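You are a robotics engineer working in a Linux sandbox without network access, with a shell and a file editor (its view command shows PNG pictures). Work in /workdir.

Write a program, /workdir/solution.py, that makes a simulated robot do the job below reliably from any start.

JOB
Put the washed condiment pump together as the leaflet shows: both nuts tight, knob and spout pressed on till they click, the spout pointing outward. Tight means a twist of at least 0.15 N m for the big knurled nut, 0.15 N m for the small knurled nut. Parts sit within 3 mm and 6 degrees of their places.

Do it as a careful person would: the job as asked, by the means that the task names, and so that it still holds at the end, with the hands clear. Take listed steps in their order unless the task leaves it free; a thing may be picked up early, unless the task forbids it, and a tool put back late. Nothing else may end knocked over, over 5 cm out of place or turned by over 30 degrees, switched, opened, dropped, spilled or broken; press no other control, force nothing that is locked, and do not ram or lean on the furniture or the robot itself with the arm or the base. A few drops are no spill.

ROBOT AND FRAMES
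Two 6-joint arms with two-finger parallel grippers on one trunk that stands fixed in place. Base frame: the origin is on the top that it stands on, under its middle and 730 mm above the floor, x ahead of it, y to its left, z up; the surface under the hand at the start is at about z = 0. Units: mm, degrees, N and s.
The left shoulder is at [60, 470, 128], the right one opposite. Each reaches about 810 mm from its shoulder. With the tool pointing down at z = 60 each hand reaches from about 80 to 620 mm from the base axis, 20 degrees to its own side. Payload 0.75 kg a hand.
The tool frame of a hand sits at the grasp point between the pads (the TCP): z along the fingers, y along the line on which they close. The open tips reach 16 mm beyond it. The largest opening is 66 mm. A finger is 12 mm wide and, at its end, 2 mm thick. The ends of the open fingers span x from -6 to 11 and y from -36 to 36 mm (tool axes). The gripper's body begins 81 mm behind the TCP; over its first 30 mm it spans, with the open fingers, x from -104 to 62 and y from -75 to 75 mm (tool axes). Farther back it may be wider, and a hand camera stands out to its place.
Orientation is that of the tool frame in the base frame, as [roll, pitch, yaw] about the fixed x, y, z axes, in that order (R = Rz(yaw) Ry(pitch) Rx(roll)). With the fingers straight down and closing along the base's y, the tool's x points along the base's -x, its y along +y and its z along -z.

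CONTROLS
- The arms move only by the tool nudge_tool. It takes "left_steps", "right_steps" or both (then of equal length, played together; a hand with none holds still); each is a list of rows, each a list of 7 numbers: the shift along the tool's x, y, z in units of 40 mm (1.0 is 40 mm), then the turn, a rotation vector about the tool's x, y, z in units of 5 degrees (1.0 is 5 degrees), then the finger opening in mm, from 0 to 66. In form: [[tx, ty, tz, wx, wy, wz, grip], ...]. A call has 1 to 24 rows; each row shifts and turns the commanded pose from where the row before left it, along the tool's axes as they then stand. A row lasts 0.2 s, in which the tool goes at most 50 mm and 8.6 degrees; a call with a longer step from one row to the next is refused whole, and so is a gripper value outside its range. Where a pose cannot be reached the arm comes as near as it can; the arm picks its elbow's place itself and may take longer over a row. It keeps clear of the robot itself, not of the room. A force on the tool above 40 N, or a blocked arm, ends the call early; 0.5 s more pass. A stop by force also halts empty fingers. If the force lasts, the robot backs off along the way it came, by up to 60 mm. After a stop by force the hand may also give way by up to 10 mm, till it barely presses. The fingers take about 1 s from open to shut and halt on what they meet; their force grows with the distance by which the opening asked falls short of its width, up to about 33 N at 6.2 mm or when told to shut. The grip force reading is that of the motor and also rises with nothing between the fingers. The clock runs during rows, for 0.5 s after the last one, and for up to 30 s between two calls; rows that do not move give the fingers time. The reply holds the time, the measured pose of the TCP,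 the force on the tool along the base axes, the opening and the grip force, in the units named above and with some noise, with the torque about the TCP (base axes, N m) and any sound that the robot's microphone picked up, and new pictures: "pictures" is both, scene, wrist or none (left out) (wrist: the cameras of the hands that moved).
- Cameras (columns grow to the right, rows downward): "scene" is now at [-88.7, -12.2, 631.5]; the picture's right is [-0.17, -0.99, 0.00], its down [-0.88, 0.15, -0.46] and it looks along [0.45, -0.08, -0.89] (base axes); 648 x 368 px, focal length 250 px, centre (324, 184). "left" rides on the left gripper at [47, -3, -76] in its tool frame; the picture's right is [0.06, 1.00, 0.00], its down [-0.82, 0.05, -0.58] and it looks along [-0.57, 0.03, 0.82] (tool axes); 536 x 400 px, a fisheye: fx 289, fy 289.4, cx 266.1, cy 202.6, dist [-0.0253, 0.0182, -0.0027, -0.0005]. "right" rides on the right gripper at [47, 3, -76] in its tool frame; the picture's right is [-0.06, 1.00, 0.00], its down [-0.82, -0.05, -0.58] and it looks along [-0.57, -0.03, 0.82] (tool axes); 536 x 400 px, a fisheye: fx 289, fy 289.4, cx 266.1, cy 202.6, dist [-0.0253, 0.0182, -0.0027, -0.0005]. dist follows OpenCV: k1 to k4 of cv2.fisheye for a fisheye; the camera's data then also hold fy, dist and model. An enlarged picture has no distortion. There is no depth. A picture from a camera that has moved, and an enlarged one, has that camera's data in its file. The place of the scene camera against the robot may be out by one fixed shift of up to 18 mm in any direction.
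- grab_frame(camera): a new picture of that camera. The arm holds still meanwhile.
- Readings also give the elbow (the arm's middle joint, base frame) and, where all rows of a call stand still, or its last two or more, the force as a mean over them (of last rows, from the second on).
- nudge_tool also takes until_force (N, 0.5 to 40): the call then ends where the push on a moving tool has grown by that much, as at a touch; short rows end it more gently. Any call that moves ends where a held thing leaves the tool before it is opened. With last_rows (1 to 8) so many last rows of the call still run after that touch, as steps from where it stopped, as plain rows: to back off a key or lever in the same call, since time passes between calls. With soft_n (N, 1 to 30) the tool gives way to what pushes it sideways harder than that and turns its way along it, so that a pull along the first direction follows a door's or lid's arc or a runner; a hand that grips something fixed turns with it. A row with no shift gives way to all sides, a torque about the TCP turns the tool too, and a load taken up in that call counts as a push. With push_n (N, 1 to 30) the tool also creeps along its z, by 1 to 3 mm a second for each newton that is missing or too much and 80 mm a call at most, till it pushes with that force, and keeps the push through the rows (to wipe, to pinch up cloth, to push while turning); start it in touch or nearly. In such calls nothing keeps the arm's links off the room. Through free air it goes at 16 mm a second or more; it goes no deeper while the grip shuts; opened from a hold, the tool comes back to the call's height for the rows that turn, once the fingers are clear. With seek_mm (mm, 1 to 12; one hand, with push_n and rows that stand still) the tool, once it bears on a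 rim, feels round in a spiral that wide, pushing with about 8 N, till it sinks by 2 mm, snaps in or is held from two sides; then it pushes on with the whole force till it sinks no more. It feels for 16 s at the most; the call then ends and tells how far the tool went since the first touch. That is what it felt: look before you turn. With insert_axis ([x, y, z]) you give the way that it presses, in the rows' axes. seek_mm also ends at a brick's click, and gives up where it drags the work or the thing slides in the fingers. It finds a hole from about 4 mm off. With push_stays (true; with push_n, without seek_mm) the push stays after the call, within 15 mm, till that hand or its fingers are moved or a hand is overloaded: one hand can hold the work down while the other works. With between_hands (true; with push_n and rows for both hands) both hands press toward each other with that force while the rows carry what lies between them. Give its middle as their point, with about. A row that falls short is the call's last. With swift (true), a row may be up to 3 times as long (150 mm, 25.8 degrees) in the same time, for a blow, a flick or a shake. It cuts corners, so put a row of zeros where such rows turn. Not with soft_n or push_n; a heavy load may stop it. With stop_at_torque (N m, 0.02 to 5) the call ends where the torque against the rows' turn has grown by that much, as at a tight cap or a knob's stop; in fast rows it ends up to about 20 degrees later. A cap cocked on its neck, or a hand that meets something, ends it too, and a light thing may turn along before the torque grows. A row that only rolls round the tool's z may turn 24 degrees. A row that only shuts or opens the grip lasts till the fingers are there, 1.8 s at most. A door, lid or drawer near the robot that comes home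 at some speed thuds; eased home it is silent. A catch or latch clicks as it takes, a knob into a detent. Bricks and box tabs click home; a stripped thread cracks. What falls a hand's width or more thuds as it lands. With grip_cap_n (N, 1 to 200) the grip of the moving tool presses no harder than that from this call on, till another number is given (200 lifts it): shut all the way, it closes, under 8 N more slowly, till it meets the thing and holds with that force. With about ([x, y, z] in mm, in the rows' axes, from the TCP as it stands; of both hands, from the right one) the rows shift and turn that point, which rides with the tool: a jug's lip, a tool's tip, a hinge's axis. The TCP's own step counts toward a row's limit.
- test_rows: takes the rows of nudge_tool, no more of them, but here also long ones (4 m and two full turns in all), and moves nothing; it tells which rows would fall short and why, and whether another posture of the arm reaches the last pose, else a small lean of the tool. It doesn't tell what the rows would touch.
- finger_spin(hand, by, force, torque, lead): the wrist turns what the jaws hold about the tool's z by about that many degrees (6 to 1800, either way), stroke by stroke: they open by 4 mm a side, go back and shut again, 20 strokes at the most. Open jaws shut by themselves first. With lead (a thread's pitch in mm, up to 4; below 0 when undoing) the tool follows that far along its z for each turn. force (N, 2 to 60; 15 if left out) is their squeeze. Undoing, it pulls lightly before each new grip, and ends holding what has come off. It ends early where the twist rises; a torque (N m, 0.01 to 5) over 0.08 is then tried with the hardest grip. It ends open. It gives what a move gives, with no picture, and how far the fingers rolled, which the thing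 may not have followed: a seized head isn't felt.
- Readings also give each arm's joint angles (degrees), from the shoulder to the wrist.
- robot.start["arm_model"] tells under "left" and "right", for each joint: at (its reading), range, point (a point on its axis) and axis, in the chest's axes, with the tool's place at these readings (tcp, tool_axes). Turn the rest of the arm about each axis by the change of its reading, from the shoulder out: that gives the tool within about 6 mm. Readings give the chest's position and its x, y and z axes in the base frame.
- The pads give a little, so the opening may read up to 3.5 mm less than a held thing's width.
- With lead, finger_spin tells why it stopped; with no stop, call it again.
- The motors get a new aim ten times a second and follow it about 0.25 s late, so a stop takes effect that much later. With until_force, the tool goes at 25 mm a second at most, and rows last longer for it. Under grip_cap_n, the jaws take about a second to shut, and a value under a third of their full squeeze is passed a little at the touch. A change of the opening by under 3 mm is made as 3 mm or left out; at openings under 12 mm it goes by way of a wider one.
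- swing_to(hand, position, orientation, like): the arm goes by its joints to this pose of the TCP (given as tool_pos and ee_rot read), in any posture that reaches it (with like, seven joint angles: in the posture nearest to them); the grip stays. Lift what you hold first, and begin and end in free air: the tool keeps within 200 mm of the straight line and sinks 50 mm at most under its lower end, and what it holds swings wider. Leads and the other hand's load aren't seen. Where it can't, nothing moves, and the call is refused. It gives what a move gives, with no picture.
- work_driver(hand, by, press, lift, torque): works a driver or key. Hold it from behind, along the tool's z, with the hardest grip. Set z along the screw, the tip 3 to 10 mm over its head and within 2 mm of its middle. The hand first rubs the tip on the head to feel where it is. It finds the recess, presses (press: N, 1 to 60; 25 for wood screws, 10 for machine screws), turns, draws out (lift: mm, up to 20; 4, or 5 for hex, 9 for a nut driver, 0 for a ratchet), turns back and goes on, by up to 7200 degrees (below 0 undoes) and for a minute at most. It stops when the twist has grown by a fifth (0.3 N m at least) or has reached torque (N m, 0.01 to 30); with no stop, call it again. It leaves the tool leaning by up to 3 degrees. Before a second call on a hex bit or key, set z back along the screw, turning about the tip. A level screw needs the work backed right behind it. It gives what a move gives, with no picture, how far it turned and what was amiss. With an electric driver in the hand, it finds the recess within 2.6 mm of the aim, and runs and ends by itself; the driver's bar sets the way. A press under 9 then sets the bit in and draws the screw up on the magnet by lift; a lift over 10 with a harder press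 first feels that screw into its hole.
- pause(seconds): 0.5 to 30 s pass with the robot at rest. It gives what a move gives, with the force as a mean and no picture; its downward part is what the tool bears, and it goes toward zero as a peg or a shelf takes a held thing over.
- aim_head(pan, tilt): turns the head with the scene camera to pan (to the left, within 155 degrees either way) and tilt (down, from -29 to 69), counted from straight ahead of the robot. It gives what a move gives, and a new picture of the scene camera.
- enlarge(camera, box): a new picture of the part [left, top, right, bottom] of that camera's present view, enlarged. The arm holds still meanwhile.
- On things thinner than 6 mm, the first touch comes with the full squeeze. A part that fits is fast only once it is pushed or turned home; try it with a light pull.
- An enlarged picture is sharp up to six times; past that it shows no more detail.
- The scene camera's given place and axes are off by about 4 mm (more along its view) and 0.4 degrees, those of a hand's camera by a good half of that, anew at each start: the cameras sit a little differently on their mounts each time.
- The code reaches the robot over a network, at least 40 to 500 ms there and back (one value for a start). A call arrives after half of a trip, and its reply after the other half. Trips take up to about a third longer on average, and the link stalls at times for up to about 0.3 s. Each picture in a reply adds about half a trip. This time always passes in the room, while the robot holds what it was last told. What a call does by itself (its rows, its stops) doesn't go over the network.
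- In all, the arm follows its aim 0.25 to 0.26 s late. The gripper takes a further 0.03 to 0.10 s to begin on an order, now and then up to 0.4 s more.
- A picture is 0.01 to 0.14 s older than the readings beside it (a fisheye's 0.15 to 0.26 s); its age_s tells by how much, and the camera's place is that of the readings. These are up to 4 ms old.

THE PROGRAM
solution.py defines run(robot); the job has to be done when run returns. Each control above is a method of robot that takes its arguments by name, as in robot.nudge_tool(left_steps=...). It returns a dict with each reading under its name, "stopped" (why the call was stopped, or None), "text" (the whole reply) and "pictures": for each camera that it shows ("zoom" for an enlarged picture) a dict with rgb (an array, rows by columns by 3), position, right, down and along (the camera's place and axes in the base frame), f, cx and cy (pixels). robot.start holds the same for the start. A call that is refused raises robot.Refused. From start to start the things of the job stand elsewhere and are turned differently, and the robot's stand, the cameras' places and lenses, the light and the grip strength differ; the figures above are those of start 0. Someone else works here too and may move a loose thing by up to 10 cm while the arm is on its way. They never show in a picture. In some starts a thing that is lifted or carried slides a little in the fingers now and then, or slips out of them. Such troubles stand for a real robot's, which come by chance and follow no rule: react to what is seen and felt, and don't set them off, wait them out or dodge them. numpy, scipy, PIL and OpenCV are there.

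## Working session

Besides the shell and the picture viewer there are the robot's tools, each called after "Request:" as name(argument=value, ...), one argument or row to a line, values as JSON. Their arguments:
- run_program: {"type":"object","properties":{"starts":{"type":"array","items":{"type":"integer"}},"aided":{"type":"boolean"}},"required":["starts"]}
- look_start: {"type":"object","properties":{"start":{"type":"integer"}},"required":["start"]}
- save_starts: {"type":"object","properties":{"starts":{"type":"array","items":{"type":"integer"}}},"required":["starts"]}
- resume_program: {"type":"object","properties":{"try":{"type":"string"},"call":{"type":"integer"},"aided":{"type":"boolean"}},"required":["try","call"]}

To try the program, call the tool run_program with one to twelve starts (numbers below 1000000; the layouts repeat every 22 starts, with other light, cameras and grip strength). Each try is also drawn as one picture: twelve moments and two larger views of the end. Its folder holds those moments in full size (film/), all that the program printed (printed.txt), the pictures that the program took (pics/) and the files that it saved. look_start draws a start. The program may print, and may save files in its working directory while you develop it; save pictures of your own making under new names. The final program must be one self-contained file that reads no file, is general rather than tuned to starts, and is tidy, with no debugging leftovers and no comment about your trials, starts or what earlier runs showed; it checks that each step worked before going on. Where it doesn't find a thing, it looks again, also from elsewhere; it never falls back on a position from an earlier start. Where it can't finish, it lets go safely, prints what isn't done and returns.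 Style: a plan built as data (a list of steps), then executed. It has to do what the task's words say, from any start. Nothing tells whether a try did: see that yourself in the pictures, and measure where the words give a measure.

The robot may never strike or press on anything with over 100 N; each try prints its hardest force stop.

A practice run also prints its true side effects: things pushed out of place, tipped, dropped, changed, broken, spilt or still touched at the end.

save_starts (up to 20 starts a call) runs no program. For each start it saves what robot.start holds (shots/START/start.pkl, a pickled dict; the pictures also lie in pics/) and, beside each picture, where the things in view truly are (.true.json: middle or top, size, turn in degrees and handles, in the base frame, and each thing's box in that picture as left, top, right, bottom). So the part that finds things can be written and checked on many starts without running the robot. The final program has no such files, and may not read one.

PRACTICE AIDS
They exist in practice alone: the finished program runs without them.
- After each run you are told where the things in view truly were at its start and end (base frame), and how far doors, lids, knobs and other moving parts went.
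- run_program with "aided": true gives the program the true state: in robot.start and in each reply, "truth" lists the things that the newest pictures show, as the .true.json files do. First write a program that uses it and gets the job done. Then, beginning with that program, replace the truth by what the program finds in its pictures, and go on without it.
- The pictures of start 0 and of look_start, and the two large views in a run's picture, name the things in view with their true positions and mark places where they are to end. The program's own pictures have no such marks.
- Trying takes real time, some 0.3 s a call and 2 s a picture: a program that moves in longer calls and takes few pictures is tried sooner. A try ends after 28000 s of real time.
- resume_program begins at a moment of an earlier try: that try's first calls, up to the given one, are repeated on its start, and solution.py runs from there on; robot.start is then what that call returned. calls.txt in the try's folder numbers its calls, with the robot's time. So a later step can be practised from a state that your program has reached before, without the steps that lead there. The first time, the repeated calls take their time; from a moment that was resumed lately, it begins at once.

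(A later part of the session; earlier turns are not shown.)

```bash
cd /workdir; cat dev/trace.py; cat dev/dbg.py | head -60; grep -n "STEP" runs/049_start2/log.txt | cut -c1-100
```

```text
import inspect
def trace(cls,name,after):
    f=getattr(cls,name)
    def g(self,*a,**k):
        try: r=f(self,*a,**k)
        except Setback as e:
            if not hasattr(e,'logged'): e.logged=1; log('SETBACK in',name,e)
            raise
        after(self,r,*a,**k); return r
    setattr(cls,name,g)
def caller(n=2): return sys._getframe(n).f_code.co_name
_refit=refit
def refit(thing,view,pivot,doubt,hiders,anew=False):
    r=_refit(thing,view,pivot,doubt,hiders,anew); who=caller()
    if who=='moved':
        if sys._getframe(1).f_locals['slide'] or sys._getframe(1).f_locals['swing']: return r
        who='see_load'
    if who=='<genexpr>': return r
    log(' ',who,thing.name,'%.2f'%r[1],difference(r[0].T,thing.T),snap(view,[[r[0]],[h for h in hiders if h.name=='fingers']],who+'_'+thing.name,hiders,r[1]<.6))
    return r
_sight=sight
def sight(things,view,pivot,doubt,hiders=(),rolls=(0,)):
    F=_sight(things,view,pivot,doubt,hiders,rolls); who=caller()
    if who=='within': PUMPS.append(F)
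    if who=='calibrate':
        log('  cal %.2f'%F.share,F.count,difference(inverse(F.move)@view.T,view.T),snap(view,[[t.moved(F.move) for t in things],hiders],'cal',hiders) if F.share<.55 else '')
    return F
PUMPS=[]
_see_pump=Eyes.see_pump
def see_pump(self,arm,mm=1.0):
    PUMPS.clear(); T=self.bench.things['body'].T@frame(100*Z)
    try: view=_see_pump(self,arm,mm)
    except Setback: log('  pump LOST',['%.2f'%F.share for F in PUMPS]); raise
    best=max(F.share for F in PUMPS); hid=self.hiders(arm)
    log('  pump %.2f'%PUMPS[0].share,'(%.2f)'%best if len(PUMPS)>1 else '',PUMPS[0].count,difference(self.bench.things['body'].T@frame(100*Z),T),snap(view,[self.bench.pump,hid],'pump',hid,best<.55 or caller()=='is_down_the_bore'))
    return view
Eyes.see_pump=see_pump
_see_fitted=Eyes.see_fitted
def see_fitted(self,arm,view,name,doubt):
    old=self.bench.things[name]; r=_see_fitted(self,arm,view,name,doubt); new=self.bench.things[name]
    if caller()!='see_plate':
        hid=self.hiders(arm)+self.bench.others(name); a=view.agreement([new],hid)
        log('  see_fitted',name,'%.2f'%a,r,difference(new.T,old.T),snap(view,[[new],[arm.fingers]],'fitted_'+name,hid,a<.6))
    return r
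Eyes.see_fitted=see_fitted
_see_load=Eyes.see_load
def see_load(self,arm,*a,**k):
    old=arm.load; _see_load(self,arm,*a,**k); d=difference(arm.load.T,old.T)
    if norm(d[:3])>2 or norm(d[3:])>4: log('  LOAD MOVED',old.name,d)
Eyes.see_load=see_load
_find=Search.find
def find(self,kinds,sure):
    t=time.process_time(); r=_find(self,kinds,sure); self.explain; out=[]
    for x in r: out.append('%s%s %s tilt %.0f a%.2f'%(x.name,'',x.middle.round(0),angle_between(x.axis,Z),self.view.agreement([x],self.hiders+self.bench.others(x.name,*BOARDS))))
    log('FIND',[k.thing.name for k in kinds] if len(kinds)<4 else len(kinds),sure,'%.0fs'%(time.process_time()-t),'->','; '.join(out),snap(self.view,[r,self.bench.others(*[x.name for x in r])],'find',self.hiders,len(r)<len(kinds)<4) if len(kinds)!=8 else ''); return r
Search.find=find
trace(Arm,'inch',lambda self,r,T,point=PAD,*a,**k: log('    inch miss',apply(self.tool,point)-apply(T,point),difference(self.tool,T)[3:],'F',self.reading('ft_force')))
trace(Arm,'glide',lambda self,r,T,*a,**k: log('    glide miss',difference(self.tool,T),'F',self.reading('ft_force')))
trace(Arm,'set_grip',lambda self,r,o,**k: log('    grip',o,self.width,self.reading('gripper_force')))
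trace(Arm,'roll',lambda self,r,d,*a,**k: log('    roll %.0f'%d,r,'j6 %.1f'%self.q[5],self.reading('moment'),self.reading('ft_force')))
trace(Arm,'bear_down',lambda self,r,q,n: log('    bear',n,difference(self.tool,self.pose_at(q)),self.reading('ft_force')))
trace(Hands,'move',lambda self,r,arm,T,*a: log('go',arm.side,arm.q.round(0),'miss',difference(arm.tool,T),'lag',arm.lag))
trace(Hands,'look_in',lambda self,r,arm,entry,*k: log('OFFSET',self.offset(arm,entry),'lean %.1f'%angle_between(arm.load.axis,Z)))
trace(Hands,'withdraw',lambda self,r,arm: log('WITHDRAWN',arm.side,arm.held and arm.held.name))
trace(Hands,'set_aside',lambda self,r,arm: log('SET ASIDE'))
trace(Job,'misfit',lambda self,r,name,h: log('MISFIT',name,r,'body',self.bench.things['body'].T[:2,3],'%.1f'%bearing(self.bench.things['body'].T[:3,0])))
def _plan(self,r,name,*a): c,d=r; log('PLAN',name,'direct' if d else 'relay',c.arm.side,'cost %.1f'%c.cost,'open',c.opening,'tilt',-np.degrees(np.arctan2(c.grasp[2,0],-c.grasp[2,2])).round(),c.arm.postures(c.thing.T@c.grasp).round(0),c.arm.postures(c.goal@c.grasp).round(0),c.thing.middle.round(0),c.goal[:3,3].round(0))
trace(Planner,'plan',_plan)
TRIES=5
trace(Arm,'swing',lambda self,r,T,**k: log('SWING',self.side,difference(self.read_pose,T),self.chain.pose(self.q+self.lag)[:3,3]-T[:3,3]))
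trace(Arm,'may_follow',lambda self,r,p: r or log('FALLS SHORT',p[-1].round(0),'%.0f'%self.own_room(self.chain.pose(p[-1]))))
_print=print
def print(*a,**k):
    if 'file' not in k: log('PRINT',*a)
    _print(*a,**k)
_carry=Job.carry_out
def carry_out(self,step):
    k=PLAN.index(step); save(k,self); import resource; log('STEP',k,step.words,'robot %.0f s'%self.link.now['time_s'],'cpu %.0f'%time.process_time(),'MB',resource.getrusage(0).ru_maxrss//1024)
    try: _carry(self,step)
    except (Setback,Impasse): raise
    except Exception:
        import traceback; log('CRASH',traceback.format_exc()); raise
Job.carry_out=carry_out
trace(Job,'recover',lambda self,r,keep: save('r%d'%NCALL[0],self))

def save(tag,J):
    pk=lambda t: None if t is None else (t.name,t.T,t.doubt); H=J.hands; B=J.bench
    d=dict(arms=[{k:(pk(v) if k=='held' else v) for k,v in a.__dict__.items() if k!='link'} for a in H.arms],things=[pk(t) for t in B.others()],doubted=B.doubted,head=H.eyes.head,
           fitted=B.fitted,clutter=B.clutter,cal=[H.arms.index(a) for a in H.calibrated],n=NCALL[0],now={k:v for k,v in H.link.now.items() if k not in('pictures','truth')},snaps=(J.link.snaps,J.snaps_before))
    for a in d['arms']:
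        a['chain']=a['chain'].__dict__; a['lens']=dict(a['lens'].__dict__,image=None,emphasis=None)
    pickle.dump(d,open('state_%s.pkl'%tag,'wb'))
def restore(robot,path):
    d=pickle.load(open('/workdir/runs/'+path,'rb')); NCALL[0]=d['n']
    def mk(t):
        if t is None: return None
        x=KINDS[t[0]].thing.at(frame(t[1][:3,3],Rotation.from_matrix(t[1][:3,:3]).as_matrix())); x.doubt=t[2]; return x
    link=Link(robot); link.now={**d['now'],**robot.start}; B=Bench(); B.things={t[0]:mk(t) for t in d['things']}; B.fitted=d['fitted']; B.clutter=d['clutter']; B.doubted=d['doubted']
    H=Hands.__new__(Hands); H.link=link; H.bench=B; H.arms=[]
    for a in d['arms']:
        A=Arm.__new__(Arm); A.__dict__=dict(a,link=link); A.chain=Chain.__new__(Chain); A.chain.__dict__=a['chain']; A.lens=View.__new__(View); A.lens.__dict__=a['lens']
        A.held=mk(a['held']); H.arms.append(A)
    H.main=H.arms[0]; H.eyes=Eyes(link,B); H.eyes.head=d['head']; H.planner=Planner(H.arms,B); H.calibrated=[H.arms[i] for i in d['cal']]
    J=Job.__new__(Job); J.link=link; J.bench=B; J.hands=H; J.arm=H.main; J.eyes=H.eyes; J.planner=H.planner; link.snaps,J.snaps_before=d['snaps']
    return J
def resume(robot,folder,tag,first,last=99):
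    J=restore(robot,'%s/state_%s.pkl'%(folder,tag))
    for step in PLAN[first:last+1]:
        try: J.carry_out(step)
        except Impasse as e: log('IMPASSE',e); J.give_up(); return
import pickle, time, sys, os
from PIL import Image
np.set_printoptions(precision=2,suppress=True,linewidth=200)
LOG=open('log.txt','a'); T0=time.time(); NCALL=[0]; NPIC=[0]
def log(*a): print('[%d %.0fs]'%(NCALL[0],time.time()-T0),*a,file=LOG,flush=True)
_call=Link.__call__
def _logged(self,control,**k):
    r=_call(self,control,**k); NCALL[0]+=1
    if r.get('stopped'): log('STOPPED',control,r['stopped'])
    for line in r['text'].split('\n'):
        if not line.startswith(('left','right','chest','head pan','time_s')) and 'times; it has' not in line and line.strip(): log('TEXT',control,line)
    return r
Link.__call__=_logged
def snap(view,groups,tag,hiders=(),keep=True):
    im=np.clip(view.image,0,255).astype(np.uint8).copy()
    for things,color in zip(groups,[(255,0,255),(0,255,0),(255,255,0)]):
        if not things: continue
        for p in view.outline(things,[h for h in hiders if h not in things],6.0)[1]:
            cv2.circle(im,(int(p[0]*16),int(p[1]*16)),14,color,-1,cv2.LINE_AA,4)
    NPIC[0]+=1; name='d%03d_%s.jpg'%(NPIC[0],tag.replace(' ','_')); Image.fromarray(im).save(name,quality=88)
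    if not keep: return name
    d=dict(view.__dict__,fields={},emphasis=None); d['image']=np.clip(view.image*256,0,65535).astype(np.uint16)
    pickle.dump((d,[[(t.name,t.T) for t in g] for g in groups],[(t.name,t.T,getattr(t,'opening',None)) for t in hiders]),open(name[:4]+'.pkl','wb')); return name

_jaws=jaws
def jaws(o):
    t=_jaws(o); t.opening=o; return t
1:[0 0s] STEP 0 find the parts robot 0 s cpu 1 MB 98
9:[14 109s] STEP 1 put the inlet ball into the barrel robot 5 s cpu 39 MB 421
53:[46 204s] STEP 2 put the spring into the barrel robot 91 s cpu 45 MB 421
104:[86 279s] STEP 3 put the plunger into the barrel robot 142 s cpu 56 MB 421
165:[136 418s] STEP 4 lay the cover plate on robot 244 s cpu 81 MB 421
224:[173 488s] STEP 5 put the small nut on the riser robot 296 s cpu 86 MB 421
267:[205 541s] STEP 6 tighten the small nut robot 334 s cpu 91 MB 421
314:[247 636s] STEP 7 put the big nut on the barrel robot 406 s cpu 98 MB 421
364:[282 715s] STEP 8 tighten the big nut robot 470 s cpu 110 MB 421
409:[322 799s] STEP 9 put the outlet ball into the riser robot 539 s cpu 117 MB 421
441:[347 842s] STEP 10 put the spout on the riser robot 579 s cpu 123 MB 421
527:[417 1121s] STEP 11 point the spout outward robot 767 s cpu 217 MB 421
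532:[420 1128s] STEP 12 press the spout on robot 774 s cpu 218 MB 421
554:[436 1148s] STEP 13 put the first collar on the rod robot 792 s cpu 220 MB 421
592:[460 1195s] STEP 14 put the second collar on the rod robot 830 s cpu 226 MB 421
633:[487 1247s] STEP 15 put the knob on the rod robot 876 s cpu 236 MB 421
739:[565 1383s] STEP 16 press the knob on robot 989 s cpu 266 MB 421
760:[580 1404s] STEP 17 take the hands away robot 1008 s cpu 268 MB 421
```

```bash
cd /workdir; cat src/50_arm.py src/80_hands.py
```

```text
# ---------------------------------------------------------------------------
# An arm: where its tool truly is, and how to get it where it should be.
# ---------------------------------------------------------------------------

FRICTION = vec(0.14, 0.72, 0.45, 0.17, 0.22, 0.1)
JERK = vec(0.6, 0.15, 0.55, 0.2, 0.25, 0.1)
STIFFNESS = vec(4500, 4500, 4500, 2000, 2000, 2000)  # N mm a degree
TIP = 16.5
PAD = vec(2, 0, 0)
WIDEST = 66.0
HAND = [block((-18, 18), (-75, 75), (-100, -76)), block((-110, -60), (-28, 28), (-135, -98)),
        block((38, 62), (-14, 14), (-94, -68)), block((-62, 45), (-22, 22), (-130, -84)),
        block((-35, 35), (-32, 32), (-210, -130))]

KNUCKLES = np.array([(0, 0, 0, 35), (0, 0, -88, 30), (0, 55, -88, 35), (0, -55, -88, 35), (-85, 0, -115, 28),
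                     (50, 0, -80, 10), (0, 0, -160, 48)], float)


def finger(side, opening):
    sections = ((TIP, (-4, 8.5), (0, 2.5)), (-35, (-20, 22), (2, 24)), (-52, (-25, 27), (4, 27)),
                (-78, (-20, 20), (7, 27)))
    return Hull([(x, side * (opening / 2 + u), z) for z, xs, us in sections for x in xs for u in us])


@functools.lru_cache(maxsize=None)
def jaws(opening):
    return Thing("fingers", [finger(1, opening), finger(-1, opening)])


def row(step, grip):
    """A row for this step of the tool, rounded as the robot rounds it, and the step that it then is."""
    shift, twist = np.round(step[:3, 3], 1), np.round(rotvec_of(step[:3, :3]), 2)
    return [*(shift / 40).tolist(), *(twist / 5).tolist(), grip], frame(shift, turn(twist))


class Link:
    """The robot's controls, its latest readings, and how many snaps it has heard."""

    def __init__(self, robot):
        self.robot, self.now, self.snaps = robot, robot.start, 0

    def __call__(self, control, **arguments):
        try:
            reply = getattr(self.robot, control)(**arguments)
        except self.robot.Refused as refusal:
            raise Setback(f"the robot refused a move ({refusal})") from refusal
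        self.now = {**self.now, **reply}
        self.snaps += "snap" in reply["text"]
        return reply


class Arm:
    """errors holds the offsets of the joints, of the arm's base and of the camera's mount, as the
    camera has shown them so far. lag is how far the joints' aims lie from where they come to rest.
    adrift: a move was cut short, so that the aim is known only roughly till the next swing."""

    def __init__(self, link, side):
        self.link, self.side = link, side
        start = link.robot.start
        self.chain = Chain(start["arm_model"][side], start["chest position"])
        self.aim, self.adrift = self.read_pose, True
        self.lag = vec(0, -0.5, -0.5, 0, 0.1, 0)
        self.grip = min(WIDEST, self.width)
        self.lens = View(start["pictures"][side])
        self.mount = inverse(self.read_pose) @ self.lens.told
        self.errors = np.zeros(18)
        self.doubt = spread(1.5, 1.5, 1.5, 3, 3, 3, 5, 5, 5, 0.3, 0.3, 0.3, 2.5, 2.5, 2.5, 0.3, 0.3, 0.3)
        self.held = None

    def reading(self, name):
        return np.array(self.link.now[f"{self.side}_{name}"], float)

    @property
    def width(self):
        return float(self.reading("width"))

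    @property
    def read_pose(self):
        return frame(self.reading("tool_pos"), Rotation.from_euler("xyz", self.reading("ee_rot"), True).as_matrix())

    @property
    def q(self):
        """The joint angles, made finer by the tool's reading."""
        q = self.reading("joint angles")[JOINTS] * self.chain.signs
        weight = vec(1, 1, 1, 1.4, 1.4, 1.4) * 0.7
        J = self.chain.jacobian(q) * weight[:, None]
        return q + np.linalg.solve(J.T @ J + np.eye(6), J.T @ (difference(self.read_pose, self.chain.pose(q)) * weight))

    def pose_at(self, q, errors=None):
        errors = self.errors if errors is None else errors
        return motion(errors[6:12], self.chain.shoulder) @ self.chain.pose(q + errors[:6])

    def camera_at(self, q, errors=None):
        errors = self.errors if errors is None else errors
        return self.pose_at(q, errors) @ self.mount @ motion(errors[12:], 0 * Z)

    @property
    def tool(self):
        return self.pose_at(self.q)

    @property
    def fingers(self):
        return jaws(round(self.width)).at(self.tool)

    @property
    def load(self):
        """The held thing, in the base frame."""
        return self.held.moved(self.tool)

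    def own_room(self, T):
        """About how far the hand is, in these poses, from where the robot holds it off its own body."""
        balls = KNUCKLES[:, :3] @ np.swapaxes(T[..., :3, :3], -1, -2) + T[..., None, :3, 3]
        rooms = []
        for foot, way, radius in ((self.chain.shoulder * (1, 1, 0), 53 * Z, 109), (0 * Z, 44 * Z, 53),
                                  (22 * X, vec(-189, 0, 560), 27)):
            along = np.clip((balls - foot) @ way / (way @ way), 0, 1)
            rooms.append((norm(balls - foot - along[..., None] * way, axis=-1) - KNUCKLES[:, 3] - radius).min(-1))
        return np.min(rooms, axis=0)

    def postures(self, T):
        """The joint angles that bring the tool to poses; NaN where the arm is not at ease."""
        q = self.chain.postures(inverse(motion(self.errors[6:12], self.chain.shoulder)) @ T) - self.errors[:6]
        q[..., 5] = wrap(q[..., 5])
        easy = (self.chain.room(q) > 3) & (q[..., 2] > 30) & (np.abs(q[..., 3]) < 135) & (q[..., 4] > 12)
        return np.where((easy & (self.own_room(T) > -12))[..., None], q, np.nan)

    def line(self, q, T, mm=10.0):
        """Joint angles along the straight way from posture q to a pose, or None."""
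        begin = self.pose_at(q)
        way = difference(T, begin)
        count = int(max(norm(way[:3]) / mm, norm(way[3:]) / 5)) + 1
        path = self.postures(np.array([between(begin, T, (k + 1) / count) for k in range(count)]))
        return list(path) if (np.abs(np.diff([q, *path], axis=0)) < 25).all() else None

    def sweep(self, a, b, mm=30.0):
        """Joint angles along the way from one posture to another."""
        poses = [self.chain.pose(q) for q in np.linspace(a, b, 9)]
        steps = np.array([difference(*pair) for pair in zip(poses, poses[1:])])
        count = int(8 * max(norm(steps[:, :3], axis=1).max() / mm, norm(steps[:, 3:], axis=1).max() / 6)) + 1
        return list(np.linspace(a, b, count + 1)[1:])

    def send(self, rows, **options):
        """Plays rows. Tells whether they ended at a stop that the options ask for."""
        for first in range(0, len(rows), 24):
            width = self.width
            reply = self.link("nudge_tool", **{f"{self.side}_steps": rows[first:first + 24]}, **options)
            if reply["stopped"]:
                self.aim, self.adrift = self.chain.pose(self.q + self.lag), True
                if not options:
                    raise Setback(f"the {self.side} arm was {reply['stopped']}")
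                return True
            if self.held is not None and self.width < width - 5:
                raise Setback(f"the {self.held.name} has slipped")
        return False

    def play(self, aims):
        """Sends the tool's aim through the poses."""
        rows = []
        for aim in aims:
            way = difference(aim, self.aim)
            for left in range(int(max(norm(way[:3]) / 48, norm(way[3:]) / 8.3)) + 1, 0, -1):
                numbers, step = row(inverse(self.aim) @ between(self.aim, aim, 1 / left), self.grip)
                self.aim = self.aim @ step
                rows.append(numbers)
        self.send(rows)

    def may_follow(self, path):
        """Whether the robot would let the hand go along a path. Near its body, the robot is asked."""
        stages = np.unique(np.linspace(0, len(path) - 1, 24).round().astype(int))
        poses = [self.aim] + [self.chain.pose(path[k] + self.lag) for k in stages]
        if self.own_room(np.array(poses)).min() > 45:
            return True
        rows = [row(inverse(a) @ b, self.grip)[0] for a, b in zip(poses, poses[1:])]
        return "fall short" not in self.link("test_rows", **{f"{self.side}_steps": rows})["text"]

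    def follow(self, path, learn=0.4):
        """Drives the joints along a path, each aimed ahead by its friction, then takes the strain off."""
        if not self.may_follow(path):
            raise Setback("the hand would come too near the robot's body")
        begin = self.q
        ahead = FRICTION * np.clip(np.diff([begin, *path], axis=0) / 0.03, -1, 1)
        aims = [begin + ahead[0], *(path + ahead), path[-1] + ahead[-1], path[-1]]
        self.play([self.chain.pose(q + self.lag) for q in aims])
        if not self.adrift:
            moved = np.ptp([begin, *path], axis=0) > 0.02
            self.lag = self.lag + learn * np.where(moved, 1, 0.5) * np.clip(path[-1] - self.q, -1, 1)

    def swing(self, T, **posture):
        angles = Rotation.from_matrix(T[:3, :3]).as_euler("xyz", True)
        self.link("swing_to", hand=self.side, position=T[:3, 3].tolist(), orientation=angles.tolist(), **posture)
        self.aim, self.adrift = T, False

    def anchor(self):
        """Makes the aim known again by a swing on the spot, where the robot allows one."""
        if self.adrift:
            with contextlib.suppress(Setback):
                self.swing(self.chain.pose(self.q + self.lag), like=self.reading("joint angles").tolist())

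    def rest(self):
        self.play([self.chain.pose(self.q + self.lag)])

    def bear_down(self, q, newtons):
        """Aims the joints so that, at rest on something in posture q, the hand pushes straight down."""
        torques = -newtons * np.degrees(self.chain.jacobian(q)[2])
        self.play([self.chain.pose(q + self.lag + torques / STIFFNESS)] * 2)

    def glide(self, T, mm=10.0, learn=0.4):
        path = self.line(self.q, T, mm)
        if path is None:
            raise Setback("the arm does not reach there")
        self.follow(path, learn)

    def back_off(self, mm):
        """Draws the hand back along its fingers, by so much or as far as it easily goes."""
        for share in (1, 0.7, 0.4):
            path = self.line(self.q, self.tool @ frame(-share * mm * Z))
            if path is not None and self.may_follow(path):
                return self.follow(path)
        self.glide(shifted(self.tool, 0.5 * mm * Z))

    def trace(self, poses, rows):
        """Goes through poses that lie close together, in so many rows from each to the next."""
        stages = [self.q, *self.postures(np.array(poses))]
        if np.isnan(stages).any():
            raise Setback("the arm does not reach there")
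        path = [q for a, b in zip(stages, stages[1:]) for q in np.linspace(a, b, rows + 1)[1:]]
        self.follow(path, learn=0)

    def inch(self, T, point, swivel):
        """A small move by as few joints as will do, since each sticks and slips. What counts is a
        point in the tool's frame; swivel is the mm that a degree's turn about the vertical is worth."""
        q, tool = self.q, self.tool
        weight = vec(1, 1, 0.6, 0.3, 0.3, swivel)
        wanted = np.r_[apply(T, point) - apply(tool, point), difference(T, tool)[3:]] * weight
        J = self.chain.jacobian(q + self.errors[:6])
        J[:3] += np.radians(np.cross(J[3:].T, tool[:3, :3] @ point)).T
        J *= weight[:, None]
        options = []
        for used in itertools.product((0, 1), repeat=6):
            step = np.linalg.solve((J * used).T @ (J * used) + 0.005 * np.eye(6), (J * used).T @ wanted)
            options.append((norm(wanted - J @ step) ** 2 + norm(JERK * used) ** 2, step))
        step = min(options, key=lambda option: option[0])[1]
        self.follow(list(np.linspace(q, q + step, int(norm(wanted[:3]) / 1.5) + 2)[1:]))

    def settle(self, T, point=PAD, mm=0.6, swivel=0.1, tries=4):
        for _ in range(tries):
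            miss = np.r_[apply(T, point) - apply(self.tool, point), difference(T, self.tool)[5]]
            if norm(miss * (1, 1, 0.3, swivel)) < mm:
                break
            self.inch(T, point, swivel)

        self.grip = float(np.clip(opening, 0, WIDEST))
        self.play([self.aim])

    def roll(self, degrees, step=23.0, **options):
        """Turns the hand about its own axis alone. Tells whether it was stopped."""
        count = int(abs(degrees) / step) + 1
        twist = round(degrees / count, 2)
        self.aim = self.aim @ frame(R=turn(Z * twist * count))
        return self.send([[0, 0, 0, 0, 0, twist / 5, self.grip]] * count, **options)

    def view(self, around=None):
        """A picture from the hand's camera: whole, or enlarged round some points."""
        camera = self.camera_at(self.q)
        if around is None:
            return View(self.link("grab_frame", camera=self.side)["pictures"][self.side], camera)
        self.lens.T, size = camera, self.lens.size
        pixels = np.clip(self.lens.project(around), 0, size)
        half = np.clip(np.ptp(pixels, axis=0).max() / 2 + 15, 80, 150)
        middle = np.clip((pixels.min(0) + pixels.max(0)) / 2, half, size - half)
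        box = [int(edge) for edge in (*(middle - half), *(middle + half))]
        return View(self.link("enlarge", camera=self.side, box=box)["pictures"]["zoom"], camera)

    def calibrate(self, view, things, hiders, rolls=(0,)):
        """Corrects the arm's errors, and the view's pose, by things whose places are known. Tells
        whether they show well enough for that."""
        q = self.q
        camera = self.camera_at(q)
        H = np.transpose([difference(self.camera_at(q, self.errors + 0.01 * e), camera) * 100 for e in np.eye(18)])
        lever = np.eye(6)
        lever[:3, 3:] = np.radians(np.cross(np.eye(3), view.eye - view.on_level(view.centre, 0)[0])).T
        doubt = H @ self.doubt @ H.T + spread(0.3, 0.3, 0.3, 0.08, 0.08, 0.08) \
            + lever @ spread(0.5, 0.5, 0.4, 0.15, 0.15, 0.2) @ lever.T
        found = sight(things, view, view.eye, doubt, hiders, rolls)
        if found.share < 0.55 or found.count < 60:
            return False
        shown = difference(inverse(found.move) @ camera, camera)
        gain = self.doubt @ H.T
        self.errors = self.errors + gain @ np.linalg.solve(doubt, shown)
        self.doubt = self.doubt - gain @ found.information @ np.linalg.solve(np.eye(6) + doubt @ found.information, gain.T)
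        view.T = self.camera_at(q) @ inverse(camera) @ view.T
        return True


# ---------------------------------------------------------------------------
# Handling parts.
# ---------------------------------------------------------------------------

Entry = namedtuple("Entry", "on mouth lead side tilts")
Entry.__doc__ = """A narrow place on a part's way in: its point lead has to meet the point mouth of
another part, and go over it (side 1) or into it (-1). The tilts are tried in turn; with none, the
place is wide enough to go straight through."""
PARKING = vec(330, 480, 290)
LOOKOUTS = [vec(x, y, 0) for y in (-220, -10, -420, 170) for x in (420, 220)]


class Hands:
    def __init__(self, link, bench):
        self.link, self.bench = link, bench
        self.arms = [Arm(link, "right"), Arm(link, "left")]
        self.main = self.arms[0]
        self.eyes = Eyes(link, bench)
        self.planner = Planner(self.arms, bench)
        self.calibrated = []

    @staticmethod
    def parking(arm):
        return frame(PARKING * (1, np.sign(arm.chain.shoulder[1]), 1), DOWN)

    def wake(self, arm):
        """Raises an arm from wherever it starts and swings it aside."""
        arm.grip = WIDEST
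        arm.play([shifted(arm.aim, max(0, PARKING[2] - arm.aim[2, 3]) * Z)])
        arm.swing(self.parking(arm))

    def park(self, arm):
        if norm(difference(arm.tool, self.parking(arm))[:3]) > 60:
            self.move(arm, self.parking(arm))

    def move(self, arm, T):
        goal = arm.postures(T)
        if np.isnan(goal).any():
            raise Setback("the arm does not reach there")
        arm.anchor()
        arm.follow(self.planner.route(arm, goal))
        arm.anchor()

    def go(self, arm, T):
        """Takes an arm to a pose, with the other one out of its way."""
        self.park(self.arms[arm is self.main])
        if arm not in self.calibrated:
            self.calibrate(arm)
        self.move(arm, T)

    def calibrate(self, arm):
        """Shows the bench to an arm's camera from several sides."""
        side, sure = np.sign(arm.chain.shoulder[1]), False
        tour = (((300, 190, 290), 0, 0), ((330, 130, 250), 80, 0), ((300, 40, 230), 150, 15), ((270, 250, 230), -60, 20))
        for spot, yaw, tilt in tour:
            self.move(arm, frame(vec(*spot) * (1, side, 1), turn(Z * yaw * -side) @ turn(Y * tilt) @ DOWN))
            sure |= arm.calibrate(arm.view(), self.bench.others(), [arm.fingers], (0,) if sure else range(-6, 7, 3))
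        if not sure:
            raise Setback(f"the {arm.side} hand's camera does not make out the bench")
        self.calibrated.append(arm)

    def look_at(self, arm, point, mm, slants=(0,), yaws=every(30)):
        """Takes a hand's camera to so far from a point, at one of these slants from the vertical."""
        if arm.held is None:
            arm.grip = WIDEST
        poses = []
        for yaw, slant, extra in itertools.product(yaws, slants, (0, -12)):
            eye = point + mm * turn(Z * yaw) @ turn(Y * -slant) @ Z
            T = frame(R=turn(Z * yaw) @ DOWN @ turn(Y * (20 - slant + extra)))
            poses.append(shifted(T, eye - apply(T @ arm.mount, 0 * Z)))
        self.go(arm, self.planner.easiest(arm, poses, 8))

    def hunt(self, names):
        """Looks for lost things: where they last were, from the head, and all over the bench."""
        bench = self.bench
        last = [bench.things[name].middle * (1, 1, 0) for name in bench.lost(names) if name in bench.things]
        for sure, spot in itertools.product((0.5, 0.35), last + [None] + LOOKOUTS):
            if not bench.lost(names):
                return
            if spot is None:
                for arm in self.arms:
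                    self.park(arm)
                self.eyes.review(self.eyes.overview()[1], [], bench.lost(names), sure)
                continue
            try:
                self.look_at(self.main, spot, 290, (10, 25, 40))
            except Setback:
                continue
            self.eyes.review(self.eyes.take_bearings(self.main), self.eyes.hiders(self.main), bench.lost(names), sure)
        if bench.lost(names):
            raise Impasse(f"the {bench.lost(names)[0]} is nowhere to be seen")

    def approach(self, choice):
        """Brings the hand before a part and looks for it there. Returns the pose in which to grasp
        it, or None if it does not lie as was thought."""
        arm, thing = choice.arm, choice.thing
        arm.grip = choice.opening
        self.planner.spent.append(thing.T @ choice.grasp)
        poses = [backed(thing.T @ choice.grasp, mm) for mm in (BACK_OFF, 40, 30)]
        self.go(arm, next((T for T in poses if np.isfinite(arm.postures(T)).all() and arm.own_room(T) > 0), poses[-1]))
        view = self.eyes.take_bearings(arm)
        self.eyes.review(view, [arm.fingers])
        found = min(ends(self.eyes.see(arm, thing.name, 2.0, view)), key=lambda end: angle_between(end.axis, thing.axis))
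        self.bench.put(found)
        T = carried(thing, found) @ thing.T @ choice.grasp
        change = difference(T, thing.T @ choice.grasp)
        if norm(change[:3]) < 7 and norm(change[3:]) < 8:
            return T
        self.planner.spent.pop()
        return None

    def pick(self, arm, name, T):
        """Takes a part up, with the tool in this pose."""
        opening = arm.grip
        arm.glide(backed(T, 14))
        self.eyes.take_bearings(arm)
        T = carried(self.bench.things[name], self.eyes.see(arm, name, 1.0)) @ T
        arm.glide(backed(T, 3), 5)
        arm.settle(T, mm=0.8, tries=3)
        arm.set_grip(0)
        if not -4 < arm.width - GRIPS[name].width < 3:
            arm.set_grip(opening)
            self.bench.doubted.add(name)
            raise Setback(f"the fingers did not close on the {name}")
        held = self.bench.things.pop(name).moved(inverse(arm.tool))
        arm.held = held.at(shifted(held.T, -Y * apply(held.T, apply(inverse(held.T), PAD + (TIP - BITE) * Z) * Z)[1]))
        arm.glide(shifted(arm.tool, 25 * Z))
        self.eyes.see_load(arm, fresh=True)

    @staticmethod
    def tool_for(arm, goal, lead=0 * Z, tool=None):
        """The tool's pose that brings the held part's point lead to a pose."""
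        tool = arm.tool if tool is None else tool
        load = arm.held.moved(tool)
        R = goal[:3, :3] @ load.T[:3, :3].T if load.name in UNSYMMETRIC else turn_onto(load.axis, goal[:3, 2])
        return frame(goal[:3, 3] + R @ (tool[:3, 3] - apply(load.T, lead)), R @ tool[:3, :3])

    def let_go(self, arm, opening):
        load, arm.held = arm.load, None
        self.bench.put(load)
        arm.set_grip(opening)
        arm.back_off(BACK_OFF)

    def put_down(self, choice, look=True):
        arm = choice.arm
        self.go(arm, shifted(self.tool_for(arm, choice.goal, tool=choice.goal @ choice.grasp), 25 * Z))
        self.eyes.take_bearings(arm)
        if look:
            self.eyes.see_load(arm)
        T = self.tool_for(arm, choice.goal)
        arm.glide(shifted(T, 4 * Z))
        arm.glide(shifted(T, -1 * Z), 2.5, learn=0)
        self.let_go(arm, choice.opening)

    def set_aside(self, arm):
        """Lays what an arm holds on a free spot of the table."""
        choice = self.planner.carry(arm, [shifted(rest.T, 3 * Z) for rest in self.planner.rests(arm.held)], 6)
        if choice is NO_CHOICE:
            raise Setback(f"there is no room to set the {arm.held.name} down")
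        self.put_down(choice, look=False)

    def withdraw(self, arm):
        """Lifts a hand clear of what it was at, and finds out whether it has lost its load."""
        if arm.held is None and arm.width > 5:
            arm.set_grip(max(arm.grip, arm.width + 10 * (arm.grip == 0)))
        else:
            arm.rest()
        if arm.held is not None and arm.width < 5:
            load, arm.held = arm.load, None
            self.bench.put(resting(load, KINDS[load.name].steady[0], load.middle * (1, 1, 0)))
            self.bench.doubted.add(load.name)
        own = np.concatenate([thing.beads() for thing in self.eyes.hiders(arm)])
        beads = self.bench.beads()
        near = beads[cKDTree(own[:, :2]).query(beads[:, :2])[0] < 20]
        rise = near[:, 2].max(initial=BOARD_TOP) + 15 - own[:, 2].min()
        if rise > 0 and arm.held is None:
            arm.back_off(min(rise, BACK_OFF))
        elif rise > 0:
            arm.glide(shifted(arm.tool, rise * Z), learn=0)

    def mouth(self, entry):
        """Where a part has to enter: upright, and turned like the body."""
        body = self.bench.things["body"].T
        return frame(apply(self.bench.things[entry.on].T, entry.mouth), body[:3, :3])

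    def offset(self, arm, entry):
        return apply(arm.load.T, entry.lead) - self.mouth(entry)[:3, 3]

    def look_in(self, arm, entry, lean=0.3):
        """Finds the pump and the held part in one picture."""
        view = self.eyes.see_pump(arm)
        if entry.on != "body":
            self.eyes.see_fitted(arm, view, entry.on, spread(0.1, 0.1, 0.1, lean, lean, 0.01))
        self.eyes.see_load(arm, view)
        return view

    def over(self, arm, entry, height, aside=0.0, tilt=0.0):
        """The tool's pose with the held part over a mouth, and set off and dipped toward the camera."""
        mouth, near = self.mouth(entry), unit(arm.tool[:3, 0] * (1, 1, 0))
        goal = frame(mouth[:3, 3] + height * Z + aside * near, turn(np.cross(Z, near) * tilt) @ mouth[:3, :3])
        return self.tool_for(arm, goal, entry.lead)

    def enter(self, arm, entry):
        """Gets the held part past a narrow place. Tilted, its low edge passes the rim first, is drawn
        against it, and so leads the rest in."""
        swivel = 0.6 if arm.held.name == "cover plate" else 0.1
        if not entry.tilts:
            self.look_in(arm, entry)
            arm.glide(self.over(arm, entry, 3), 5)
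            arm.settle(self.over(arm, entry, 0), apply(arm.held.T, entry.lead), 1.2, swivel)
            return
        side_on = unit(arm.camera_at(arm.q)[:3, 3] - apply(arm.load.T, entry.lead))[2] < SIDE_ON
        for attempt, tilt in zip(range(9), itertools.cycle(entry.tilts)):
            aside = min(1.3 + side_on + 0.3 * attempt, 3) * entry.side * bool(tilt)
            arm.glide(self.over(arm, entry, 9, aside, tilt), 6)
            self.look_in(arm, entry)
            hover = self.over(arm, entry, 4, aside, tilt)
            arm.glide(hover, 2)
            arm.settle(hover, apply(arm.held.T, entry.lead), 0.7, swivel, 2)
            way = ((-1.5, aside, tilt), (-2.5, -0.8 * aside, tilt), (-4, -0.3 * aside, 0), (-5.5, 0, 0))
            arm.trace([self.over(arm, entry, *stage) for stage in way], 4 if tilt else 2)
            view = self.look_in(arm, entry)
            offset = self.offset(arm, entry)
            if offset[2] < -2.2 and norm(offset[:2]) < 2.5:
                return
            self.eyes.see_touching(arm, view, entry.lead, self.mouth(entry)[2, 3])
        raise Setback(f"the {arm.held.name} does not go in")
```

```bash
cd /workdir; sed -n 515,556p runs/049_start2/log.txt | sed -E 's/ +/ /g' | cut -c1-190; echo; grep -h "MISFIT spout" runs/049_start*/log.txt | sed -E 's/ +/ /g' | cut -c1-150
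```

```text
[410 1103s] pump 0.73 444 [-0.01 -0.25 -0.03 -0.15 -0.08 -0.26] d143_pump.jpg
[410 1103s] see_load spout 0.75 [ 0.07 0.09 0.14 0.07 -0.32 -0. ] d144_see_load_spout.jpg
[410 1103s] OFFSET [-2.59 -0.26 7.45] lean 7.8
[411 1105s] glide miss [-0.26 -0.51 -0.68 0.26 0.13 -0.24] F [ 0.1 -1.9 -0.5]
[413 1112s] pump 0.78 464 [ 0.2 0.05 0.25 0.05 -0.05 -0.08] d145_pump.jpg
[413 1112s] see_load spout 0.61 [ 0.08 -0.07 -0.16 -0.01 0.06 -0.01] d146_see_load_spout.jpg
[413 1113s] OFFSET [-0.24 0.02 -5.69] lean 0.1
[414 1117s] glide miss [-0.27 -0.37 1.35 0.03 -0.26 -0.09] F [ 2.1 -0.6 -2.1]
[415 1118s] grip 37 37.4 0.0
[417 1121s] pump 0.67 678 [-0.19 0.03 -0.22 -0.02 0.12 0.16] d147_pump.jpg
[417 1121s] see_fitted spout 0.65 True [ 0.2 -0.5 -0.19 -1.1 -0.79 1.56] d148_fitted_spout.jpg
[417 1121s] MISFIT spout [ 0.53 0.12 -0.19 0.61 -1.2 1.56] body [ 360.53 -187.06] -81.3
[417 1121s] STEP 11 point the spout outward robot 767 s cpu 217 MB 421
[419 1125s] go right [ 34. 4. 87. -1. 91. 111.] miss [-0.91 -0.63 -2.64 -0.74 0.37 -0.09] lag [ 0.07 -0.72 -0.48 -0.13 0.08 0.02]
[420 1127s] pump 0.72 318 [-0.16 -1.54 -0.56 -0.29 -0.04 1.23] d149_pump.jpg
[420 1128s] see_fitted spout 0.78 True [ 0.11 -0.53 -0.2 -1. -0.2 0.04] d150_fitted_spout.jpg
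[420 1128s] MISFIT spout [ 0.54 0.02 -0.2 0.01 -1.02 1.6 ] body [ 360.44 -189.1 ] -80.1
[420 1128s] STEP 12 press the spout on robot 774 s cpu 218 MB 421
[421 1129s] go right [ 37. 7. 90. 1. 85. 123.] miss [-1.35 -2.17 -0.73 -0.29 0.32 0.24] lag [ 0.11 -0.66 -0.61 -0.11 -0.02 0.16]
[422 1130s] TEXT grab_frame taken
[422 1130s] cal 0.65 524 [ 0.19 -0.83 0.51 0.24 0. 0.02] 
[423 1132s] pump 0.61 370 [ 0.37 0.43 0.34 0.14 -0.1 -0.76] d151_pump.jpg
[424 1133s] glide miss [-0.06 0.79 -1.1 -0.16 0.15 0. ] F [3.6 2. 0.4]
[425 1134s] bear 6 [-0.87 0.07 -0.7 -0.22 0.23 -0.04] [2.7 2.4 4.3]
[426 1135s] bear 9 [-0.57 0.37 -0.78 -0.15 0.15 -0.04] [-2. -1.2 2.4]
[427 1136s] bear 12 [-0.68 0.26 -0.89 -0.15 0.15 -0.04] [2.5 1.9 9.7]
[428 1138s] bear 15 [-0.66 0.28 -0.97 -0.17 0.17 -0.04] [-2.4 -1.8 8.8]
[429 1140s] bear 18 [-0.58 0.36 -1.09 -0.13 0.13 -0.04] [ 0.3 1. 14.7]
[430 1141s] bear 21 [-0.58 0.26 -1.09 -0.2 0.2 -0.04] [-0.9 -0.2 18.3]
[431 1142s] bear 24 [-0.58 0.36 -1.19 -0.21 0.09 -0.06] [-2.2 -0.8 19.2]
[432 1143s] TEXT nudge_tool heard: snap
[432 1143s] bear 27 [-1.14 0.37 -2.08 -0.21 0.19 -0.06] [ 2.6 2.6 26.4]
[433 1144s] bear 3 [-1.15 0.07 -1.81 -0.2 0.22 -0.03] [-1. 0. -0.8]
[434 1146s] glide miss [ 0.54 -0.17 0.5 0.05 -0.1 -0.04] F [ 0.6 0.1 -0.2]
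[435 1146s] grip 66.0 66.1 0.0
[436 1148s] pump 0.61 503 [ 0.65 -0.15 0.02 0.07 0.01 -0.65] d152_pump.jpg
[436 1148s] see_fitted spout 0.69 True [-0.08 0.1 0.75 -0.59 0.09 2.98] d153_fitted_spout.jpg
[436 1148s] MISFIT spout [-0.11 -0.07 0.75 -0.17 -0.56 2.98] body [ 361.61 -188.44] -81.5
[436 1148s] MISFIT spout [0. 0. 0. 0. 0. 2.98] body [ 361.61 -188.44] -81.5
[436 1148s] STEP 13 put the first collar on the rod robot 792 s cpu 220 MB 421
[436 1151s] PLAN first collar direct right cost 2.1 open 40 tilt -0.0 [ 67. 7. 123. 2. 50. 123.] [ 46. 16. 86. 1. 79. 123.] [ 181. -169. 8.] [ 357. -156. 116.]
[437 1154s] go right [ 67. 1. 119. 1. 61. 123.] miss [ 0.31 0.51 1.24 0.23 -0.21 0.14] lag [ 0.05 -0.68 -0.55 -0.05 -0.03 0.12]

[428 1016s] MISFIT spout [ 0.37 0.09 -0.08 -0.66 -0.47 -0.43] body [ 244.22 -158.07] -96.2
[431 1024s] MISFIT spout [ 0.04 0.12 -0.43 -0.16 -0. -0.59] body [ 245.22 -158.05] -96.1
[449 1050s] MISFIT spout [-0.15 -0.08 -1.25 -0.65 -0.55 -0.58] body [ 245.43 -158.05] -96.2
[449 1050s] MISFIT spout [-0. 0. 0. -0. 0. -0.58] body [ 245.43 -158.05] -96.2
[407 1001s] MISFIT spout [ 0.1 0.06 -0.1 -0.82 -0.93 3.1 ] body [ 394.74 -203.19] 32.5
[410 1008s] MISFIT spout [ 0.73 0.19 -0.54 0.39 -1.49 1.85] body [ 393.94 -202.69] 32.3
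[427 1032s] MISFIT spout [ 0.03 -0.07 1.31 -0.29 -1.05 1.38] body [ 393.59 -203.23] 32.6
[427 1032s] MISFIT spout [ 0. 0. 0. -0. -0. 1.38] body [ 393.59 -203.23] 32.6
[419 1130s] MISFIT spout [-0.02 0.04 -0.17 -0.06 -0.16 2.09] body [ 334.89 -192.1 ] -90.5
[422 1136s] MISFIT spout [ 0.52 0.4 -0.69 -0.24 -1.32 1.32] body [ 335.25 -191.69] -90.4
[439 1159s] MISFIT spout [ 0.07 -0.03 0.76 -0.05 -0.72 1.2 ] body [ 335.01 -191.76] -90.3
[439 1159s] MISFIT spout [-0. 0. 0. 0. 0. 1.2] body [ 335.01 -191.76] -90.3
[417 1121s] MISFIT spout [ 0.53 0.12 -0.19 0.61 -1.2 1.56] body [ 360.53 -187.06] -81.3
[420 1128s] MISFIT spout [ 0.54 0.02 -0.2 0.01 -1.02 1.6 ] body [ 360.44 -189.1 ] -80.1
[436 1148s] MISFIT spout [-0.11 -0.07 0.75 -0.17 -0.56 2.98] body [ 361.61 -188.44] -81.5
[436 1148s] MISFIT spout [0. 0. 0. 0. 0. 2.98] body [ 361.61 -188.44] -81.5
[376 1010s] MISFIT spout [ 0.4 0.06 -0.03 -0.16 -1.19 1.39] body [ 340.98 -240.06] 60.6
[379 1019s] MISFIT spout [-0.02 -0.41 0.51 -0.26 0.75 -0.15] body [ 340.34 -239.8 ] 60.7
[396 1045s] MISFIT spout [-0.07 0.2 0.12 -0.14 0.64 -0.28] body [ 340.86 -240.36] 60.5
[396 1045s] MISFIT spout [ 0. 0. 0. -0. -0. -0.28] body [ 340.86 -240.36] 60.5
[451 1110s] MISFIT spout [ 0.17 -0.07 -0.12 -0.39 -0.96 1.85] body [ 167.71 -129.86] 85.2
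[461 1122s] MISFIT spout [ 0.43 0.11 -0.11 0.16 -0.84 1.81] body [ 166.9 -128.29] 84.7
[478 1142s] MISFIT spout [ 0.2 0.07 0.26 0.23 -0.83 1.05] body [ 168.04 -128.3 ] 85.5
[478 1142s] MISFIT spout [-0. -0. -0. -0. -0. 1.05] body [ 168.04 -128.3 ] 85.5
[329 801s] MISFIT spout [-0.18 -0.14 -0.17 -0.37 -0.14 10.33] body [ 356.56 -178.61] 152.0
[332 812s] MISFIT spout [ 0.42 -0.18 0.16 -0.26 -0.81 -6.12] body [ 356.07 -178.84] 152.2
[342 829s] MISFIT spout [ 0.46 0.09 -0.05 0.13 -0.88 -0.04] body [ 355.39 -179.37] 151.2
[358 852s] MISFIT spout [-0.03 0.06 0.44 -0.49 -1.13 -0.64] body [ 356.04 -179.27] 151.8
[358 852s] MISFIT spout [ 0. 0. -0. -0. -0. -0.64] body [ 356.04 -179.27] 151.8
```

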